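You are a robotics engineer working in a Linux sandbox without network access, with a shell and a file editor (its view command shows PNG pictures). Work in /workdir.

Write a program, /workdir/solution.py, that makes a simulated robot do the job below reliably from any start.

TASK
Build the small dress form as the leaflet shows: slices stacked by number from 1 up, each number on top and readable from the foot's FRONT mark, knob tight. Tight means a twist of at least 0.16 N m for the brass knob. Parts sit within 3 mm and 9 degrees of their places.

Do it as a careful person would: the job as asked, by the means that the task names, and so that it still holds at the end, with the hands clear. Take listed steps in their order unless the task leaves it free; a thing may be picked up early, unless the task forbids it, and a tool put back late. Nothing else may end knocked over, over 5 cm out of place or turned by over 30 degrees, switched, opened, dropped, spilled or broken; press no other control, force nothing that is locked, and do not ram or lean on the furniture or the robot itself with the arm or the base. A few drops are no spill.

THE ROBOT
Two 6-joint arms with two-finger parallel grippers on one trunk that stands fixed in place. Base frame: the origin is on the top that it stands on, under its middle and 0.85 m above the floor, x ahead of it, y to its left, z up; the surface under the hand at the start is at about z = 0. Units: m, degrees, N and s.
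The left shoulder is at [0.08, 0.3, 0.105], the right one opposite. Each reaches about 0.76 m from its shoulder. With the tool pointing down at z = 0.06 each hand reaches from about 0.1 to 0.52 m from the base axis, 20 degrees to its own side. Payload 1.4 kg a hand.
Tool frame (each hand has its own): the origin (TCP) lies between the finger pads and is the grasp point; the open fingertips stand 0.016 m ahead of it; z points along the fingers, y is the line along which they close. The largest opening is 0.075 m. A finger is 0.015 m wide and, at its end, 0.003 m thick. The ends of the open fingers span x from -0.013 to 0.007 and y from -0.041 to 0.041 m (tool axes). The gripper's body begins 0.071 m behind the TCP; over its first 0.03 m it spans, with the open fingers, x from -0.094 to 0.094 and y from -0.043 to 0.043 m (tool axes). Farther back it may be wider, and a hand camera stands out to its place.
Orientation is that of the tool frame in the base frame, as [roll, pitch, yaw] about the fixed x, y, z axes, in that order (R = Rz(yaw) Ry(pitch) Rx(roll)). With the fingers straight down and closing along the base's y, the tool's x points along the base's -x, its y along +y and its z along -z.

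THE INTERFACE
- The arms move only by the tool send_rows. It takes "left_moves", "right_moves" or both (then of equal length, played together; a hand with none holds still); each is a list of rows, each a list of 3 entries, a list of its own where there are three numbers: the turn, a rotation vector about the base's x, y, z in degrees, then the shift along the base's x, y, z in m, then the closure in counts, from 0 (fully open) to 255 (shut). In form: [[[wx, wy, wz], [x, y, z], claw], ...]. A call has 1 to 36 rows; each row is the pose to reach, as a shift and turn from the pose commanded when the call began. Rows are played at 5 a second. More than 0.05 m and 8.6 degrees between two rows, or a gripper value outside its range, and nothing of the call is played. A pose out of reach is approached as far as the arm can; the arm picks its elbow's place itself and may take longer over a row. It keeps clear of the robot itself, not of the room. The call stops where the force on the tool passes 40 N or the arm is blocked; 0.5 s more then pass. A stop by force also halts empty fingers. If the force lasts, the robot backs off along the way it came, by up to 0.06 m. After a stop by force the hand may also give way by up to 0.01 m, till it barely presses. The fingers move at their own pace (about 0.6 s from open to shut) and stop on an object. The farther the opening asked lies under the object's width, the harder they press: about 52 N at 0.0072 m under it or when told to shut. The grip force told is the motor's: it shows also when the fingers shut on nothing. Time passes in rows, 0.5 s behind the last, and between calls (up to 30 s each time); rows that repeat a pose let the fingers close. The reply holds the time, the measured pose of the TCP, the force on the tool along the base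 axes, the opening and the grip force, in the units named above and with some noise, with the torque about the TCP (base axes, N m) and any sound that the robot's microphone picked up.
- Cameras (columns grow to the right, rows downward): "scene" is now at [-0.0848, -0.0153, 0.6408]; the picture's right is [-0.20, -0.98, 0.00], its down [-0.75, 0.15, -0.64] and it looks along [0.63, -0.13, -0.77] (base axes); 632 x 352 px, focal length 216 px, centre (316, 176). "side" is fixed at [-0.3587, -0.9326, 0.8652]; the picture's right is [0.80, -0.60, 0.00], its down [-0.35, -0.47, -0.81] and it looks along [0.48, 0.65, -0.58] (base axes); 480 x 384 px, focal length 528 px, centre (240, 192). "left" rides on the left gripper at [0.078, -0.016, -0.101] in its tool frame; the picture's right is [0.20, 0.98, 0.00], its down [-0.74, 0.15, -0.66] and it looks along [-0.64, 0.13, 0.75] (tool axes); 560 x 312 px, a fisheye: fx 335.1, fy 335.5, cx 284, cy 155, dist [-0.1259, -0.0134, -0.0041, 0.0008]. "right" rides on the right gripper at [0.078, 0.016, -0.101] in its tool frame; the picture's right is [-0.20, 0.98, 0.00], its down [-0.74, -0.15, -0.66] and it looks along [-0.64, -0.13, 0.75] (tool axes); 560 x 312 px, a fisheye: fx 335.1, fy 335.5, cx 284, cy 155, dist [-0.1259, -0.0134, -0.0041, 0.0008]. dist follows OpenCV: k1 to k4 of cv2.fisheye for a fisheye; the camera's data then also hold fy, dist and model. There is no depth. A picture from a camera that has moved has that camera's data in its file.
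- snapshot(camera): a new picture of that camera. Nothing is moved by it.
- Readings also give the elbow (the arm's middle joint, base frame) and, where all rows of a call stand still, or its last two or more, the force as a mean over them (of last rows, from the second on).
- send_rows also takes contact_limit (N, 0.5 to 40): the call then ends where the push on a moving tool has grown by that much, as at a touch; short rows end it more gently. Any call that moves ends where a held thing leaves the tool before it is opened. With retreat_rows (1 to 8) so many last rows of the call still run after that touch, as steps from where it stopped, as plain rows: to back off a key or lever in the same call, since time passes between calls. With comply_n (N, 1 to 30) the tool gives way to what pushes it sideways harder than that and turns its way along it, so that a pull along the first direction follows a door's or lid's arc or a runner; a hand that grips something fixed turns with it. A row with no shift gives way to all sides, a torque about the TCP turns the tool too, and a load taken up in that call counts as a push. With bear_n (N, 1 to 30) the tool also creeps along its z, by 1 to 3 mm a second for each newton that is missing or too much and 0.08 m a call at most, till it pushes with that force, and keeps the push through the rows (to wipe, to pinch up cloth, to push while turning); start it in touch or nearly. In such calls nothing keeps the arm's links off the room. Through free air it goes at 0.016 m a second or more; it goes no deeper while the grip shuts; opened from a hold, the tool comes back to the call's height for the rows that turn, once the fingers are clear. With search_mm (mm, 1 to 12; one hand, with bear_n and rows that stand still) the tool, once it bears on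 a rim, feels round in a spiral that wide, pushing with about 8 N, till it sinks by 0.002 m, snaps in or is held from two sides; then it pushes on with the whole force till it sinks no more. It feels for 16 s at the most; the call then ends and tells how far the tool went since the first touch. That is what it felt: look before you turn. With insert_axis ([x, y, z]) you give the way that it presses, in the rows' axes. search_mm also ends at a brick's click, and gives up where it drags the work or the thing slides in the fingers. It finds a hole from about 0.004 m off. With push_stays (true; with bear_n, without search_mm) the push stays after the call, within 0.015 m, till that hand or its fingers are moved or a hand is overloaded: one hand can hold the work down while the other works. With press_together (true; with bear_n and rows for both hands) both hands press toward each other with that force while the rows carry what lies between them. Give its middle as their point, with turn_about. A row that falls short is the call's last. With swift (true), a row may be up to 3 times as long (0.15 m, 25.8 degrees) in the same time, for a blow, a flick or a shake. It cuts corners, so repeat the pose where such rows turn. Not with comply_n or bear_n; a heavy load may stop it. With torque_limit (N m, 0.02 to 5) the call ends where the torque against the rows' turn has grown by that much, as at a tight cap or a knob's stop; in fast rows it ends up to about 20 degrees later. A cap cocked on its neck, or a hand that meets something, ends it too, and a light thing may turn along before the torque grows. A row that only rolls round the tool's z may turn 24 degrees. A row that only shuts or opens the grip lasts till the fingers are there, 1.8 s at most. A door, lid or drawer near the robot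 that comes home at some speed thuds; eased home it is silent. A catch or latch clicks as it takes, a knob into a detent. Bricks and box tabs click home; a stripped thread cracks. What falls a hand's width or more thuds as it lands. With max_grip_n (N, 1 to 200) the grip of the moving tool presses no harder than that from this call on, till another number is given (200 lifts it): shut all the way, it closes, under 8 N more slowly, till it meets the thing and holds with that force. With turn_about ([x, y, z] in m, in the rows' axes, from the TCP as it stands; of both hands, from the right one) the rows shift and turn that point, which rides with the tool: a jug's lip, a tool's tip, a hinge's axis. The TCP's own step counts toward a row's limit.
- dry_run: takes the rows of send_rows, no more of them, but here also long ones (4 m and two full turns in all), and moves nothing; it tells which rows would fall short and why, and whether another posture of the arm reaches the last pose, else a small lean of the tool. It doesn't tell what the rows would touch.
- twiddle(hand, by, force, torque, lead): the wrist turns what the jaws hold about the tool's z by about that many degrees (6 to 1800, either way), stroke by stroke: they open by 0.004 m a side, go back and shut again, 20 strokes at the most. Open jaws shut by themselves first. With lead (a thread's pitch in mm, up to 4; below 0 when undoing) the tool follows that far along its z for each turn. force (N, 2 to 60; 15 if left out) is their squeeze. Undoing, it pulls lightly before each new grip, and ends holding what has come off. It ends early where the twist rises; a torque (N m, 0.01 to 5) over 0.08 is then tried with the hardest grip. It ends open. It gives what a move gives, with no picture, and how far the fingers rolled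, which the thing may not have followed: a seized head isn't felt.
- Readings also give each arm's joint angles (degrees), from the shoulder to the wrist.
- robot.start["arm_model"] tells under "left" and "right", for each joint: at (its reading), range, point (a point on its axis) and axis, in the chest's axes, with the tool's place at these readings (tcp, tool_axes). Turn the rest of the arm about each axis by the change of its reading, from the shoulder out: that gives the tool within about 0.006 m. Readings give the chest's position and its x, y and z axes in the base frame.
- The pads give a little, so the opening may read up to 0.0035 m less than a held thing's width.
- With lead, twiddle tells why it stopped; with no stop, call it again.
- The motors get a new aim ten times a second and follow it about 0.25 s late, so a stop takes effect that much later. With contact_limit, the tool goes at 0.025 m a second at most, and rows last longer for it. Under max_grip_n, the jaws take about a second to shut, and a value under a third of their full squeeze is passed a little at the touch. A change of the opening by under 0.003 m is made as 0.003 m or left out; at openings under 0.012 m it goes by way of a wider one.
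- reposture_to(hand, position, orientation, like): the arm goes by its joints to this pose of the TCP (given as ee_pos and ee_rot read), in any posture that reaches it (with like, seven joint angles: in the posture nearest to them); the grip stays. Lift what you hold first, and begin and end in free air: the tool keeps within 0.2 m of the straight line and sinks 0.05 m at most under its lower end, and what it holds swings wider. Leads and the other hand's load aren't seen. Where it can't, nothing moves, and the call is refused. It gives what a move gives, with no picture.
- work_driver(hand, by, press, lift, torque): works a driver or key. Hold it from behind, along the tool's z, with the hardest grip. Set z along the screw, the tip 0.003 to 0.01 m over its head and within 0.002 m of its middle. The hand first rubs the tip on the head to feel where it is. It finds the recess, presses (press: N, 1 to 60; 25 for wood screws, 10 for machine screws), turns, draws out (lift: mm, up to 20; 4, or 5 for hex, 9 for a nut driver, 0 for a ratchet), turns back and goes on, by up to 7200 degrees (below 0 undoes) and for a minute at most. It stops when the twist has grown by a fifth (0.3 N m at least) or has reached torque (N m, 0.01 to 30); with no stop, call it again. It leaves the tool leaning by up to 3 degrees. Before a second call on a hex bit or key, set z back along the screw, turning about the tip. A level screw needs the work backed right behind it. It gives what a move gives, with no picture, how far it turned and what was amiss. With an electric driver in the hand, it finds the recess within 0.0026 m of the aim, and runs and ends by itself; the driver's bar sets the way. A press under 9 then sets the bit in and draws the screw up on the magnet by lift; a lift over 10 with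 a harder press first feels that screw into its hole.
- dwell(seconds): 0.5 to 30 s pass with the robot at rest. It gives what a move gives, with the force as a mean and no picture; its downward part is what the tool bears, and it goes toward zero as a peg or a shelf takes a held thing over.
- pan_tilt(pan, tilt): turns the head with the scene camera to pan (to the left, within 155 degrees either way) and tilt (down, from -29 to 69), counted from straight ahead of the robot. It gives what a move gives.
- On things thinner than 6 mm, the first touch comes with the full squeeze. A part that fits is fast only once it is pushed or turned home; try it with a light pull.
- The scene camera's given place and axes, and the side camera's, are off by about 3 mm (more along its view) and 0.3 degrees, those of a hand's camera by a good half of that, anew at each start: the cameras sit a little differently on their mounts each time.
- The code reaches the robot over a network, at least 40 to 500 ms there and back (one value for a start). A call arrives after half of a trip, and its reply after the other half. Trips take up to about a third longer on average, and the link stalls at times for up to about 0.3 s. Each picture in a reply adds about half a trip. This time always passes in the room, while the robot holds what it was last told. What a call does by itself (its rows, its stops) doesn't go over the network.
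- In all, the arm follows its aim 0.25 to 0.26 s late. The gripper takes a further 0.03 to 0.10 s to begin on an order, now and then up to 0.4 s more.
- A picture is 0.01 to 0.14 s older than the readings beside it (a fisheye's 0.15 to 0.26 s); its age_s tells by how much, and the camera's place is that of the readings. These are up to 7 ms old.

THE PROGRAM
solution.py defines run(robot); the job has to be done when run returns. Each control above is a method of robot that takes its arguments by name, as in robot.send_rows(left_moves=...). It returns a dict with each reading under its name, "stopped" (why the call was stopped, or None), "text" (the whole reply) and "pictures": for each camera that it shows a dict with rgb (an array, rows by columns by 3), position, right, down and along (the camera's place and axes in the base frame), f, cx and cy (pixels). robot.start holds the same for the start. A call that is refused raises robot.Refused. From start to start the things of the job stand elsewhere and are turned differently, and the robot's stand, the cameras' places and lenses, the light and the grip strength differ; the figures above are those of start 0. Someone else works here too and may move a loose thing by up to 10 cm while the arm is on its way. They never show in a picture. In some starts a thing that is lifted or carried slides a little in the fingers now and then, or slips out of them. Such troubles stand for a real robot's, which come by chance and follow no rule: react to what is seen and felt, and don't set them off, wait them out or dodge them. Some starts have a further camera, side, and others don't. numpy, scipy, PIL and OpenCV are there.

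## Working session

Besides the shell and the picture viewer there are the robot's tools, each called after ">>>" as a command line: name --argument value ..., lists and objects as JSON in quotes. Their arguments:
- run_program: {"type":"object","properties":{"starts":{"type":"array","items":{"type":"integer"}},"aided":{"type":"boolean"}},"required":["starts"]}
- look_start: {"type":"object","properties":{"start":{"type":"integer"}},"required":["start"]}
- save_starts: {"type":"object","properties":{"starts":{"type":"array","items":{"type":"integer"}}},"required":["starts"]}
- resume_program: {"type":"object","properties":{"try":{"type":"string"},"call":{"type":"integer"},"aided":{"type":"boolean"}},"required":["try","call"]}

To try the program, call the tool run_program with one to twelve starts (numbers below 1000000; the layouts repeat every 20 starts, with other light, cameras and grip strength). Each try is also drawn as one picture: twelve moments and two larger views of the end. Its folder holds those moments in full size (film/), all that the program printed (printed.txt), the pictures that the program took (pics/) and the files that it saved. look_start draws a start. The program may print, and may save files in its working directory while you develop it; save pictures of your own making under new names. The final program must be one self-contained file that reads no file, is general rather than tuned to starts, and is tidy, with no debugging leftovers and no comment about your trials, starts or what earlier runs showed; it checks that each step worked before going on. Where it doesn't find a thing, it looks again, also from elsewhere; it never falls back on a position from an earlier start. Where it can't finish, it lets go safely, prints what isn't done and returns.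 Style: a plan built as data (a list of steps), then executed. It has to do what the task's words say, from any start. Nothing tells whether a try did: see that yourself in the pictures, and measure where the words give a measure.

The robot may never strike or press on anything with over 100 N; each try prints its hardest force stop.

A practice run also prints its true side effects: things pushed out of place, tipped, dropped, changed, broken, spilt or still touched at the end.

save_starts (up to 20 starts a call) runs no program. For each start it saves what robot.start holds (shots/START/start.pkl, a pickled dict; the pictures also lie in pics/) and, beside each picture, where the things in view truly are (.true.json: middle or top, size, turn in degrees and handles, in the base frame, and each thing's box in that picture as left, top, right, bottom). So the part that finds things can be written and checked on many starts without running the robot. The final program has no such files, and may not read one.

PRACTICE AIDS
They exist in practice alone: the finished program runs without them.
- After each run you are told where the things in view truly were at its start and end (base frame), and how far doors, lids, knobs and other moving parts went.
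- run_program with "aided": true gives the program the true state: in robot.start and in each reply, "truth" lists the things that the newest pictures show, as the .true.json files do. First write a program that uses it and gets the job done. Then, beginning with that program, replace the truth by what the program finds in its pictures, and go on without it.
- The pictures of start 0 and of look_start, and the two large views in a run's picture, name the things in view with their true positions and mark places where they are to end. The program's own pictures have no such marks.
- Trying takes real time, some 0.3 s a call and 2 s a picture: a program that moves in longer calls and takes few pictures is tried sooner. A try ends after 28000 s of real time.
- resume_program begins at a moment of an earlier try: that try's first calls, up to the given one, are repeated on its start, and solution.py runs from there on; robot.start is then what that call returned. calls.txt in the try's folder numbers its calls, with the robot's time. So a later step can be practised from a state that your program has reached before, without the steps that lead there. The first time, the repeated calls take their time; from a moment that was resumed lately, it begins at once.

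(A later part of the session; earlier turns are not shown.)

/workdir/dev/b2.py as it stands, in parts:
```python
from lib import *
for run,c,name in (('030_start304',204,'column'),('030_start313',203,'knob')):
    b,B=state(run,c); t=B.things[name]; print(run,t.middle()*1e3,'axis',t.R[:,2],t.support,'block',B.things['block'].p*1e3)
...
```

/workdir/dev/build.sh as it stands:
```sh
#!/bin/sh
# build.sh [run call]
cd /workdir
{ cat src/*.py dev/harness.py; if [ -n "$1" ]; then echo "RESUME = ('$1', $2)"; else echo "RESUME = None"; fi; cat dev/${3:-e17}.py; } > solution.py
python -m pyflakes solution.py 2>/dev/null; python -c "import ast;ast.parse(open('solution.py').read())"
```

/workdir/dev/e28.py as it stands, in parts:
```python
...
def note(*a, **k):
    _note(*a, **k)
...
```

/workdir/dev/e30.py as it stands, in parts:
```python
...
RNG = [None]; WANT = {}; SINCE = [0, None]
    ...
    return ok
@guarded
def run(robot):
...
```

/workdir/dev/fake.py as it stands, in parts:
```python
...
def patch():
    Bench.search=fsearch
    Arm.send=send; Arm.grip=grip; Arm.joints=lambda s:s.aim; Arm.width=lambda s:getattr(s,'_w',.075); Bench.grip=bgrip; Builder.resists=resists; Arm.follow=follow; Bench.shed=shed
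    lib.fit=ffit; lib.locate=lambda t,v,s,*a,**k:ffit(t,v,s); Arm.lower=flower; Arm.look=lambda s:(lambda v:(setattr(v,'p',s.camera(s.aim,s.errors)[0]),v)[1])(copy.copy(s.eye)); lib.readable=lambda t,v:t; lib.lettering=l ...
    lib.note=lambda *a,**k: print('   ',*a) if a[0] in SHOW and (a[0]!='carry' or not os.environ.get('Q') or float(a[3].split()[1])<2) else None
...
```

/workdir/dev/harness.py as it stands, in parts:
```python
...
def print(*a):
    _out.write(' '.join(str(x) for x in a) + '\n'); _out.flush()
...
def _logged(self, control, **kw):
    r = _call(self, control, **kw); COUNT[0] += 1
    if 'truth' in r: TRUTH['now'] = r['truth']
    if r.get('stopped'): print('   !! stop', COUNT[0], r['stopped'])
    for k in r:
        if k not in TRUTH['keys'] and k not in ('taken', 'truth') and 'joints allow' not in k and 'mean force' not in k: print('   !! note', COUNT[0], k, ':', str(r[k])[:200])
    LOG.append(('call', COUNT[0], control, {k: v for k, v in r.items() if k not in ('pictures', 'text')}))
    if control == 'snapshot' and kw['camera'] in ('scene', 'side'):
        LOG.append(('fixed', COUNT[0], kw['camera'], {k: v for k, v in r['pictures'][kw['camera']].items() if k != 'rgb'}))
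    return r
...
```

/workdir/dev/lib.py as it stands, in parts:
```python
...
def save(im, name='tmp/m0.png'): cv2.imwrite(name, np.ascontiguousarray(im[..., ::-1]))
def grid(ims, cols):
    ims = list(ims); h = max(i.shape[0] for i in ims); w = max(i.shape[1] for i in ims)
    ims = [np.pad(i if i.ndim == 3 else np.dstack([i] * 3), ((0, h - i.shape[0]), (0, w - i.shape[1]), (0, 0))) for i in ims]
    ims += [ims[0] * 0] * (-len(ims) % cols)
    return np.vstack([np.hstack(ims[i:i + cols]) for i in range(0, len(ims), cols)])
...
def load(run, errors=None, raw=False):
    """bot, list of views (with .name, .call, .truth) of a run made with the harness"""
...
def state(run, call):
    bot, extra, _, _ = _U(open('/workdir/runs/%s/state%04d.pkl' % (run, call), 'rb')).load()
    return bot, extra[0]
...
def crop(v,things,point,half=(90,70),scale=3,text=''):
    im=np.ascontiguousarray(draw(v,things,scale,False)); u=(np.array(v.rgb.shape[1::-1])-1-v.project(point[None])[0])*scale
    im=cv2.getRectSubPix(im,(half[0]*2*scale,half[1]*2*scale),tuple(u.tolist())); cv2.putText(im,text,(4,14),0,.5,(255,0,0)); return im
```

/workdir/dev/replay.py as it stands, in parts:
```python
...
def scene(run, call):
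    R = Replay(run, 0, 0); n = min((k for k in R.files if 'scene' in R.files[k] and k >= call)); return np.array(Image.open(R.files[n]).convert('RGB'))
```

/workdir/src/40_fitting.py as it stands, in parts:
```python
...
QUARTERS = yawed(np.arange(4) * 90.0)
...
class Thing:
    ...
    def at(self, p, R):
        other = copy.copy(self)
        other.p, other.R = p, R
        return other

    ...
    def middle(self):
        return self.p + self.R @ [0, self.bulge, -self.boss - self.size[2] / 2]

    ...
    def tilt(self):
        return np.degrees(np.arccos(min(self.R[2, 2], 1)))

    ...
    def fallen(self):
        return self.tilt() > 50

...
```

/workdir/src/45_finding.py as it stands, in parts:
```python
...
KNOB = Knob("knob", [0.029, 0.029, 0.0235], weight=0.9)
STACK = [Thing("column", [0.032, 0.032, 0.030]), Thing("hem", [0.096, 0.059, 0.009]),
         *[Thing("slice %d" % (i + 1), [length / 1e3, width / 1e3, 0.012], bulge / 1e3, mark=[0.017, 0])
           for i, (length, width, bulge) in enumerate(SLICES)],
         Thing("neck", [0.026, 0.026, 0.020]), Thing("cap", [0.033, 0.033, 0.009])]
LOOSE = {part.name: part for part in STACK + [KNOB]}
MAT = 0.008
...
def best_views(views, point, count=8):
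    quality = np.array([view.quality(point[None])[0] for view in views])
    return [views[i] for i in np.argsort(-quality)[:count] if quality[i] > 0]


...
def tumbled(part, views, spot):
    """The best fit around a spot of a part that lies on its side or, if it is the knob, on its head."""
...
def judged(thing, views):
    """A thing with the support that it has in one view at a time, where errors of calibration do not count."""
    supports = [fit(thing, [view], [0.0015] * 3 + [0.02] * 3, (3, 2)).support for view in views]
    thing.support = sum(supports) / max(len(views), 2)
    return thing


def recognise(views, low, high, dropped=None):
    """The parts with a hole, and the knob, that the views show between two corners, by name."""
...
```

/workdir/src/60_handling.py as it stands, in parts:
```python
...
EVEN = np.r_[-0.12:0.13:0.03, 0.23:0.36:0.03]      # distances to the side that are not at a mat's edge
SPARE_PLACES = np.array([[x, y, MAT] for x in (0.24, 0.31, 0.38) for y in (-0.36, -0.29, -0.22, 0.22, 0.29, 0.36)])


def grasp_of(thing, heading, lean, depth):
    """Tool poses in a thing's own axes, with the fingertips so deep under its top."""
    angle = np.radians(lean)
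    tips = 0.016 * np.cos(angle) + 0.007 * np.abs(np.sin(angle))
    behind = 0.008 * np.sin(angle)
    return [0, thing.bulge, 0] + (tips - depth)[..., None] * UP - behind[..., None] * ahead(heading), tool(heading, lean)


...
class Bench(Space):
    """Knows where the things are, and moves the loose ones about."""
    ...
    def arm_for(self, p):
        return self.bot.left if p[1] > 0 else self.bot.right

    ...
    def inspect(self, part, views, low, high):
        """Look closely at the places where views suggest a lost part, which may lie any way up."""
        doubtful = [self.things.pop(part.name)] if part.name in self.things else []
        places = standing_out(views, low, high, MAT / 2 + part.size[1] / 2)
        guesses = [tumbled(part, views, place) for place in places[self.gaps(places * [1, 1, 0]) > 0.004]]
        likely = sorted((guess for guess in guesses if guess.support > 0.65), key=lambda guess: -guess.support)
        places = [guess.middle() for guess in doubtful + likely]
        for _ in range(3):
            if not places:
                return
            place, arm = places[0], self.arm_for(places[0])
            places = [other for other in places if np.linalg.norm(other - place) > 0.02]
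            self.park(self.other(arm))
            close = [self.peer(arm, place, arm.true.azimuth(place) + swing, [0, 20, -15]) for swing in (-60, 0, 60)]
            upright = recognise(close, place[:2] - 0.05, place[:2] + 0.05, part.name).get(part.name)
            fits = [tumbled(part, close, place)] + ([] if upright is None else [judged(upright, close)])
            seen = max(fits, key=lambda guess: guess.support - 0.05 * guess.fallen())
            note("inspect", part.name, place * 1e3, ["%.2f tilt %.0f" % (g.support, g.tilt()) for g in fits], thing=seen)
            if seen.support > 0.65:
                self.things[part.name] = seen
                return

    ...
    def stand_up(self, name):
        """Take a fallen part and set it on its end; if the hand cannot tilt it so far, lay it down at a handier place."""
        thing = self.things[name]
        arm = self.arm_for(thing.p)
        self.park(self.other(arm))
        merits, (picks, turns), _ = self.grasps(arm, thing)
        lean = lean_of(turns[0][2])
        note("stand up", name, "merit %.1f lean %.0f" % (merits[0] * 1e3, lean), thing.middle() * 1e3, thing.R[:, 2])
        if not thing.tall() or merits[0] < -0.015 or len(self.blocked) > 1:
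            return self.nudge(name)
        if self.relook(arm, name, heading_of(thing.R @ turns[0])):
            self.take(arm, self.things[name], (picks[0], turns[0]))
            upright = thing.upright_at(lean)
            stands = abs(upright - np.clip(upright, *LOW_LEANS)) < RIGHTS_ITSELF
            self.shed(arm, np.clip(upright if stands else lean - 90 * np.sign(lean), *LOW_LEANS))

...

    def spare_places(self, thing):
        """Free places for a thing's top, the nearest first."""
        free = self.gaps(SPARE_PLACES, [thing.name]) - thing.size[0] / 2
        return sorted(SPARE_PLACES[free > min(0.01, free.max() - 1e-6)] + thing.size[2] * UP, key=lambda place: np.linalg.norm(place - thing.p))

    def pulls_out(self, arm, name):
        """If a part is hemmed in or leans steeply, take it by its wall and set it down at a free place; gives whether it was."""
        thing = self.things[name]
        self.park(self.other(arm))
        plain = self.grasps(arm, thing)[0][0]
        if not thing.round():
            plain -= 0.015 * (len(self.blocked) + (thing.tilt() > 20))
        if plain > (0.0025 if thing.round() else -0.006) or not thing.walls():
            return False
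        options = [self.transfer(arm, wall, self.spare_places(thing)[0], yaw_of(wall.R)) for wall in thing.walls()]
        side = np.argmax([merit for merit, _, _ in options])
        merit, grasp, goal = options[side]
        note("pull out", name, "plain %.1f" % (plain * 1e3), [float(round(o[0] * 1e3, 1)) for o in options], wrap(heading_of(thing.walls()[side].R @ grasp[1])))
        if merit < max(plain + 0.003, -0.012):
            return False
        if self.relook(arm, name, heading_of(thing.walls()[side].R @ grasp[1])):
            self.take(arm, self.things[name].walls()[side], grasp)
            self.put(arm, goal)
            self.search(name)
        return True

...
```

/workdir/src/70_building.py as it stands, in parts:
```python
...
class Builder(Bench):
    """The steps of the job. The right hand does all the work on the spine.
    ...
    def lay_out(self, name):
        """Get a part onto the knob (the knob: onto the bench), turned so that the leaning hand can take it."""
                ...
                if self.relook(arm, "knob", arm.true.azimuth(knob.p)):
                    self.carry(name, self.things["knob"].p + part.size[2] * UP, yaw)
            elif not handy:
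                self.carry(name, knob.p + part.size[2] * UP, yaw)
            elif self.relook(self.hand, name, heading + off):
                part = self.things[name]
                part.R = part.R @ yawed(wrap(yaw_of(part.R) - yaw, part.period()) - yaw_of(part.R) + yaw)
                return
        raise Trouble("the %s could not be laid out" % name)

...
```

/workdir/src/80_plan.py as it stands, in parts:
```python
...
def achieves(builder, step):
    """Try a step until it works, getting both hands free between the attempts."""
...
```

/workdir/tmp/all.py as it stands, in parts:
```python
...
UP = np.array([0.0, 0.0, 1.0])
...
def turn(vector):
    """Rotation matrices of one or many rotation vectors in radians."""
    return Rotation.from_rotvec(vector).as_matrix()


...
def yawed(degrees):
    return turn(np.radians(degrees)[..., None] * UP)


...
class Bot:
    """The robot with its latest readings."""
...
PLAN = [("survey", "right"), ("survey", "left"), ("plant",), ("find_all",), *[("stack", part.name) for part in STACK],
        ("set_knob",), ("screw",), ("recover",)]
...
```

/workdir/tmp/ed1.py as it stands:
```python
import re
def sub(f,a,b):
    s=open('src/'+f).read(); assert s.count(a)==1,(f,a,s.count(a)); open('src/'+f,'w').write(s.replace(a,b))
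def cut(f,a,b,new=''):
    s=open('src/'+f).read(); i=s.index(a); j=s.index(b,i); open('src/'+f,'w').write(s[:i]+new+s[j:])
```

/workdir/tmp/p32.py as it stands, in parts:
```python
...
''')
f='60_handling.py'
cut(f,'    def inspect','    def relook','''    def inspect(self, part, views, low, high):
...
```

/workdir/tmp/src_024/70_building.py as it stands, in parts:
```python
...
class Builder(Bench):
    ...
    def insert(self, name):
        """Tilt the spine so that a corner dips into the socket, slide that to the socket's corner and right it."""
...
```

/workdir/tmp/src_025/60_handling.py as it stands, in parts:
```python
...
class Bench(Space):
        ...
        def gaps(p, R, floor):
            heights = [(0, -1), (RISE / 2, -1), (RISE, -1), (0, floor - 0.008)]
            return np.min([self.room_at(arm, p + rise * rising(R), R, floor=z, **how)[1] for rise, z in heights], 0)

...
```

```bash
cd /workdir; cat > dev/b6.py <<'E'
from lib import *
ims=[]
for run,c,true in (('030_start303',182,(392,-357)),('030_start303',212,(392,-357)),('030_start318',244,(406,-345)),('030_start313',179,(414,-364)),('030_start316',212,(398,-371)),('030_start317',262,(456,-70)),('029_start218',1142,(150,42)),('027_start122',176,(411,-357)),('025_start131',177,(392,-356))):
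    b,V=load('runs/'+run); vs=[v for v in V if v.call<=c][-6:]; p=np.r_[true,20]/1e3
    u=recognise(vs,p[:2]-.07,p[:2]+.07,'knob').get('knob')
    if u is not None: p=u.middle()
    near=best_views(vs,p,3); t=tumbled(KNOB,vs,p)
    print(run,c,'upright',u and ('%.2f'%u.support,'%.2f'%judged(u,near).support,u.p*1e3),'tumbled %.2f %.0f'%(t.support,t.tilt()))
    ims+=[crop(v,[],p,(30,25),3,'%s#%d'%(run[-3:],c)) for v in near]
save(grid(ims,9))
E
python dev/b6.py; grep -v checkpoint runs/030_start303/out.txt | grep -A14 "^#212 found" | cut -c1-120
```

```text
030_start303 182 upright ('0.65', '0.80', array([ 392.53, -356.95,   33.25])) tumbled 0.60 91
030_start303 212 upright ('0.66', '0.78', array([ 361.67, -316.5 ,   32.02])) tumbled 0.62 88
030_start318 244 upright ('0.83', '0.92', array([ 406.58, -345.02,   32.24])) tumbled 0.59 172
030_start313 179 upright None tumbled 0.86 86
030_start316 212 upright ('0.50', '0.55', array([ 403.1 , -372.48,   26.39])) tumbled 0.53 91
030_start317 262 upright ('0.59', '0.54', array([458.02, -71.27,  24.54])) tumbled 0.89 88
029_start218 1142 upright ('0.73', '0.87', array([149.78,  42.38,  23.71])) tumbled 0.55 90
027_start122 176 upright ('0.77', '0.78', array([ 411.08, -356.87,   33.96])) tumbled 0.57 88
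025_start131 177 upright ('0.59', '0.81', array([ 391.74, -356.94,   31.35])) tumbled 0.58 91
#212 found {'column': 0.95, 'hem': 0.8, 'neck': 0.79, 'cap': 0.79, 'slice 11': 0.78, 'knob': 0.68}
#212 carry knob right merit 8.0 heading 20 lean 0 roll -0 to yaw 30
#215 relook knob 0.89 [ 362.68 -316.94   33.26] -0.0 by [ 1.04 -0.45  1.18]
#218    trim [1.87 0.43 1.71]
#219 at knob [ 0.27 -0.7   0.47]
#220 grip knob 0.0281 [0.01 0.75 0.47]
#223    trim [0.78 0.58 2.77]
#224    trim [0.22 1.11 1.31]
#226    lower -4.0 behind 4.5 [0.24 0.42]
#228 put knob [0.24 0.42 0.47]
#232 relook knob 0.82 [149.74  30.15  22.67] 30.0 by [-0.5  -0.27 -0.83]
#232 carry column right merit 8.0 heading 101 lean 0 roll 0 to yaw 16
#235 relook column 0.97 [ 389.67 -220.63   37.03] -0.5 by [-1.05 -1.59  0.59]
#238    trim [2.19 0.32 2.11]
#239 at column [ 0.34 -0.64  0.19]
```

View /workdir/tmp/m0.png

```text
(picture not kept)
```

```bash
cd /workdir; cat > tmp/p33.py <<'E'
import sys; sys.path.insert(0,'dev')
from ed1 import *
f='60_handling.py'
sub(f,'''            fits = [tumbled(part, close, place)] + ([] if upright is None else [judged(upright, close)])
            seen = max(fits, key=lambda guess: guess.support - 0.05 * guess.fallen())
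            note("inspect", part.name, place * 1e3, ["%.2f tilt %.0f" % (g.support, g.tilt()) for g in fits], thing=seen)
            if seen.support > 0.65:
''','''            fits = [tumbled(part, close, place + 0.007 * R[:, 0]) for R in QUARTERS] + ([judged(upright, close)] if upright else [])
            seen = max(fits, key=lambda guess: guess.support - 0.05 * guess.fallen())
            note("inspect", part.name, place * 1e3, ["%.2f tilt %.0f" % (g.support, g.tilt()) for g in fits], thing=seen)
            if seen.support > (0.75 if seen.fallen() else 0.65):
''')
sub(f,'if guess.support > 0.65), key','if guess.support > 0.68), key')
E
python tmp/p33.py; cat > dev/b7.py <<'E'
# recovery plans from logged states, planning only
import fake
from fake import *
class Stop(Exception): pass
def fs(s,n): raise Stop('search '+n)
cases=[('030_start315',366,'slice 9',0),('030_start315',366,'slice 9',1),('030_start306',287,'hem',0),('030_start308',263,'slice 4',0),('030_start308',263,'slice 4',1),('030_start308',263,'slice 4',3),('030_start304',204,'column',0),('030_start304',204,'column',2),('030_start313',203,'column',0),('030_start313',203,'column',2),('030_start303',763,'slice 6',0)]
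S=[(lib.state(r,c),r,n,k) for r,c,n,k in cases]
patch(); Bench.search=fs; Bench.shed=fake._shed
lib.note=lambda *a,**k: print('   ',*a) if a[0] in ('carry','nudge','stuck','pull out','stand up','shed','put') else None
for (b,B),r,n,k in S:
    for a in b.arms: a.held=None; a.way_out=None
    if n=='slice 6': R=yawed(-62.)@turn([np.pi/2,0,0]); t=lib.LOOSE[n]; B.things[n]=t.at(np.array([.174,.033,.021])-R@t.middle(),R); B.things['knob']=KNOB.at(np.array([.143,.027,.0235]),np.eye(3))
    B.blocked=(B.blocked or [(np.zeros(3),np.eye(3))])[:1]*k; print(r,n,'blocked',k); t0=time.time()
    try: B.lay_out(n); print('    laid out')
    except (Stop,Trouble) as e: print('   ->',e,'%.1fs'%(time.time()-t0))
E
python dev/b7.py 2>&1 | cut -c1-170
```

```text
030_start315 slice 9 blocked 0
    pull out slice 9 plain -13.4 [-998.0, -997.2, -998.0, -997.4] 24.527593791548753
    nudge slice 9 left 100.0 180.0 0.0 gap 4.7 room 18.6 along 0.21
   -> search slice 9 2.9s
030_start315 slice 9 blocked 1
    pull out slice 9 plain -28.6 [-998.0, -997.2, -998.0, -997.4] 24.527593791548753
    nudge slice 9 left 100.0 180.0 0.0 gap 4.7 room 18.6 along 0.21
   -> search slice 9 2.8s
030_start306 hem blocked 0
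    pull out hem plain -14.0 [-997.9, -1007.5, -999.6, -997.0] 38.87203031157051
    nudge hem left 100.0 270.0 0.0 gap 6.0 room 11.0 along 0.20
   -> search hem 2.6s
030_start308 slice 4 blocked 0
    pull out slice 4 plain -13.8 [-45.4, -27.1, -30.4, -36.3] -15.7328141252558
    carry slice 4 left merit -14.3 heading -106 lean -0 roll 0 to yaw -91
    put slice 4 [-0.  0. -0.]
    laid out
030_start308 slice 4 blocked 1
    pull out slice 4 plain -28.8 [-45.4, -27.1, -30.4, -36.3] -15.7328141252558
    nudge slice 4 left 80.0 30.0 25.0 gap 5.7 room 16.5 along -0.00
   -> search slice 4 7.3s
030_start308 slice 4 blocked 3
    nudge slice 4 left 80.0 210.0 0.0 gap 5.5 room 16.5 along -0.00
   -> search slice 4 1.3s
030_start304 column blocked 0
    stand up column merit 4.4 lean 125 [456.08  49.27  18.75] [ 0.99  0.15 -0.01]
    shed [390.   -60.    35.99] heading 75 lean -40 0.026316550727599378 0.012327968005086162
   -> search column 0.7s
030_start304 column blocked 2
    stand up column merit 4.4 lean 125 [456.08  49.27  18.75] [ 0.99  0.15 -0.01]
    nudge column left 40.0 0.0 42.0 gap 11.8 room 24.5 along 0.85
   -> search column 0.8s
030_start313 column blocked 0
    stand up knob merit -2.2 lean 110 [ 414.25 -364.75   22.08] [1.   0.09 0.02]
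    shed [180.    60.    36.02] heading -180 lean 20 0.03699639295598873 0.04886431660959446
   -> search knob 0.9s
030_start313 column blocked 2
    stand up knob merit -2.2 lean 110 [ 414.25 -364.75   22.08] [1.   0.09 0.02]
    nudge knob right 320.0 30.0 25.0 gap 19.7 room 30.5 along 0.70
   -> search knob 0.8s
030_start303 slice 6 blocked 0
    stand up slice 6 merit -1002.0 lean 140 [174.  33.  21.] [-0.88 -0.47  0.  ]
    nudge slice 6 left 60.0 30.0 25.0 gap 1.6 room 38.6 along -0.85
   -> search slice 6 0.7s
```

```bash
cd /workdir; cat > tmp/p34.py <<'E'
import sys; sys.path.insert(0,'dev')
from ed1 import *
f='60_handling.py'
sub(f,'''SPARE_PLACES = np.array([[x, y, MAT] for x in (0.24, 0.31, 0.38) for y in (-0.36, -0.29, -0.22, 0.22, 0.29, 0.36)])
''','''SPARE_PLACES = np.array([[x, y, MAT * (y > 0.2)] for x in (0.24, 0.31, 0.38) for y in (0.0, 0.1, 0.22, 0.29, 0.36)])      # of the left hand
''')
cut(f,'    def spare_places','    def pulls_out','''    def spare_places(self, thing):
        """Free places for a thing's top on its side of the bench, the nearest first."""
        places = SPARE_PLACES * [1, self.arm_for(thing.p).side, 1]
        free = self.gaps(places * [1, 1, 0], [thing.name]) - thing.size[0] / 2
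        return sorted(places[free >= min(0.01, free.max())] + thing.size[2] * UP, key=lambda place: np.linalg.norm(place - thing.p))

''')
E
python tmp/p34.py; python dev/b7.py 2>&1 | cut -c1-170 | head -24; python - <<'E'
import json,glob,numpy as np
for f in sorted(glob.glob('/workdir/shots/*/pics/*scene.true.json'))[:20]:
    T=json.load(open(f)); T=T if isinstance(T,list) else T.get('things',T)
    P=np.array([t['centre'] for t in T if 'slice' in t['name']]); print(f.split('/')[3], 'min|y| L %.0f R %.0f'%(P[P[:,1]>0,1].min()*1e3,-P[P[:,1]<0,1].max()*1e3),'max tilt',max(t['tilt'] for t in T if 'slice' in t['name'] or 'hem' in t['name']),end=' | ')
E
```

```text
030_start315 slice 9 blocked 0
    pull out slice 9 plain -13.4 [7.0, 3.0, 7.0, 5.0] -40.67214766498495
    put slice 9 [-0.  0. -0.]
   -> search slice 9 1.0s
030_start315 slice 9 blocked 1
    pull out slice 9 plain -28.6 [7.0, 3.0, 7.0, 5.0] -40.67214766498495
    put slice 9 [-0.  0. -0.]
   -> search slice 9 1.0s
030_start306 hem blocked 0
    pull out hem plain -14.0 [7.1, -10.9, 5.4, 0.8] -28.963087320460204
    put hem [-0.  0. -0.]
   -> search hem 1.0s
030_start308 slice 4 blocked 0
    pull out slice 4 plain -13.8 [-8.4, 2.9, 8.0, -5.1] -105.73281412504144
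    put slice 4 [-0.  0. -0.]
   -> search slice 4 2.1s
030_start308 slice 4 blocked 1
    pull out slice 4 plain -28.8 [-8.4, 2.9, 8.0, -5.1] -105.73281412504144
    put slice 4 [-0.  0. -0.]
   -> search slice 4 2.1s
030_start308 slice 4 blocked 3
    nudge slice 4 left 80.0 210.0 0.0 gap 5.5 room 16.5 along -0.00
   -> search slice 4 1.4s
030_start304 column blocked 0
0 min|y| L 164 R 225 max tilt 0 | 1 min|y| L 185 R 225 max tilt 0 | 10 min|y| L 185 R 225 max tilt 0 | 11 min|y| L 185 R 225 max tilt 0 | 12 min|y| L 185 R 220 max tilt 0 | 13 min|y| L 185 R 225 max tilt 0 | 14 min|y| L 185 R 225 max tilt 0 | 15 min|y| L 185 R 225 max tilt 0 | 16 min|y| L 185 R 225 max tilt 0 | 17 min|y| L 185 R 225 max tilt 0 | 18 min|y| L 185 R 225 max tilt 0 | 19 min|y| L 185 R 225 max tilt 0 | 2 min|y| L 185 R 225 max tilt 0 | 3 min|y| L 172 R 212 max tilt 0 | 4 min|y| L 182 R 225 max tilt 0 | 5 min|y| L 185 R 225 max tilt 0 | 6 min|y| L 171 R 225 max tilt 0 | 7 min|y| L 185 R 225 max tilt 0 | 8 min|y| L 185 R 225 max tilt 0 | 9 min|y| L 185 R 224 max tilt 0 | 
```

```bash
cd /workdir; cat > tmp/p35.py <<'E'
import sys; sys.path.insert(0,'dev')
from ed1 import *
f='60_handling.py'
cut(f,'EVEN = ','def grasp_of','''EVEN = np.r_[-0.1:0.11:0.025, 0.23:0.36:0.03]       # distances to the side that are not at a mat's edge
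SPARE_PLACES = np.array([[x, y, MAT] for x in (0.24, 0.31, 0.38) for y in (0.22, 0.29, 0.36)]
                        + [[0.41, 0, 0], [0.41, 0.08, 0], [0.31, 0.09, 0]])      # on the left side


''')
E
python tmp/p35.py; python dev/b7.py 2>&1 | cut -c1-170 | head -16; (Q=1 python dev/fake.py 017_start107 017_start109 017_start111 > tmp/f1.txt 2>&1 & Q=1 python dev/fake.py 017_start116 017_start118 > tmp/f2.txt 2>&1; wait); cut -c1-150 tmp/f1.txt tmp/f2.txt
```

```text
030_start315 slice 9 blocked 0
    pull out slice 9 plain -13.4 [7.0, 7.8, 7.0, -0.9] 24.527593791548753
    put slice 9 [-0.  0. -0.]
   -> search slice 9 1.2s
030_start315 slice 9 blocked 1
    pull out slice 9 plain -28.6 [7.0, 7.8, 7.0, -0.9] 24.527593791548753
    put slice 9 [-0.  0. -0.]
   -> search slice 9 1.1s
030_start306 hem blocked 0
    pull out hem plain -14.0 [7.1, -9.7, 5.4, 1.4] -28.963087320460204
    put hem [-0.  0. -0.]
   -> search hem 1.5s
030_start308 slice 4 blocked 0
    pull out slice 4 plain -13.8 [-15.0, 8.0, 8.0, -0.8] -105.73281412504144
    put slice 4 [-0.  0. -0.]
   -> search slice 4 2.6s
foot 0,0,0 [271.53 -23.45  33.28]
017_start107
    pull out column plain -2.6 [-6.7, 6.6, -29.4, 6.6] -66.27724878182715
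    carry slice 2 right merit -4.8 heading -90 lean 33 roll 0 to yaw 48
    strokes 0.0 -80.0
    steady [-0.74  2.68  5.29  6.74  5.29  3.68  0.3 ]
  cpu 77.98244333267212 sim 2403.6
foot 0,0,0 [280.41 -21.09  38.01]
017_start109
    carry slice 2 right merit -4.7 heading -87 lean 32 roll -0 to yaw 135
    carry slice 2 left merit -1.0 heading -45 lean 15 roll 0 to yaw -150
    carry slice 13 left merit -1.0 heading 1 lean 15 roll 0 to yaw -150
    strokes 0.0 -80.0
    steady [-0.69  2.74  5.32  6.76  5.31  3.68  0.31]
  cpu 65.05284404754639 sim 2416.4
foot 0,0,0 [272.34 -25.37  37.32]
017_start111
    pull out neck plain -1.8 [-6.8, 5.7, -27.7, -3.4] -91.70925705950981
    strokes 0.0 -80.0
    steady [-0.61  2.81  5.37  6.79  5.33  3.68  0.3 ]
  cpu 63.04191589355469 sim 2332.0
foot 0,0,0 [273.74 -36.9   37.14]
017_start116
    pull out column plain 0.9 [-31.2, 8.0, -41.0, -1.4] -77.8153822607465
    carry slice 2 right merit -5.3 heading -90 lean 33 roll -0 to yaw 61
    carry slice 2 left merit -1.0 heading -119 lean 15 roll 0 to yaw -149
    carry slice 5 right merit -9.5 heading 0 lean -28 roll 0 to yaw -29
    carry slice 5 right merit 0.2 heading -29 lean -0 roll 0 to yaw -44
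    carry slice 12 left merit 0.2 heading -20 lean -15 roll 1 to yaw -119
    carry neck right merit -2.2 heading -108 lean -17 roll -3 to yaw -74
    strokes 0.0 -80.0
    steady [-0.74  2.68  5.29  6.74  5.29  3.68  0.3 ]
  cpu 84.44923710823059 sim 2607.4
foot 0,0,0 [280.59 -21.1   38.11]
017_start118
    carry slice 10 left merit -1.0 heading 2 lean 15 roll -0 to yaw -148
    strokes 0.0 -80.0
    steady [-0.74  2.68  5.29  6.74  5.29  3.68  0.3 ]
  cpu 66.71594262123108 sim 2330.0
```

```bash
cd /workdir; python - <<'E'
s=open('dev/e30.py').read()
i=s.index('@guarded')
s=s[:i]+'''_call3 = Bot.call
def _capped(self, control, **kw):
    if COUNT[0] > 950: raise RuntimeError('call cap')
    return _call3(self, control, **kw)
Bot.call = _capped
@guarded
def run(robot):
    rng = RNG[0] = np.random.default_rng(int(abs(robot.start['right_ee_pos'][0]) * 1e6 + abs(robot.start['left_ee_pos'][2]) * 1e5))
    B = Builder(Bot(robot))
    for step in PLAN[:4]:
        if not achieves(B, step): return print('GAVE UP', step)
    order = [0] + [int(i) for i in rng.permutation(np.arange(1, len(STACK) - 2))] + [len(STACK) - 2]
    if rng.random() < .4: order.insert(3, order.pop())
    STACK[:] = [STACK[i] for i in order]
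    for part in STACK[1:]: WANT[part.name] = [['top', 'lean'], ['lean', 'lean'], ['lean']][int(rng.integers(3))]
    WANT['knob'] = ['top'] * int(rng.random() < .6); WANT['column'] = [['top', 'lean'][int(rng.integers(2))]] * int(rng.random() < .6)
    for part in STACK:
        if COUNT[0] > 620: break
        if not achieves(B, ('stack', part.name)): return print('GAVE UP', part.name)
    print('DONE', len(B.stacked), B.bot.reading['time'])
'''
open('dev/e31.py','w').write(s)
E
sed -i "s/and k not in ('taken', 'truth')/and k not in ('taken', 'truth', 'stops so far')/" dev/harness.py
dev/build.sh "" "" e31 && cp -r src tmp/src_031
```

```text
(no output)
```

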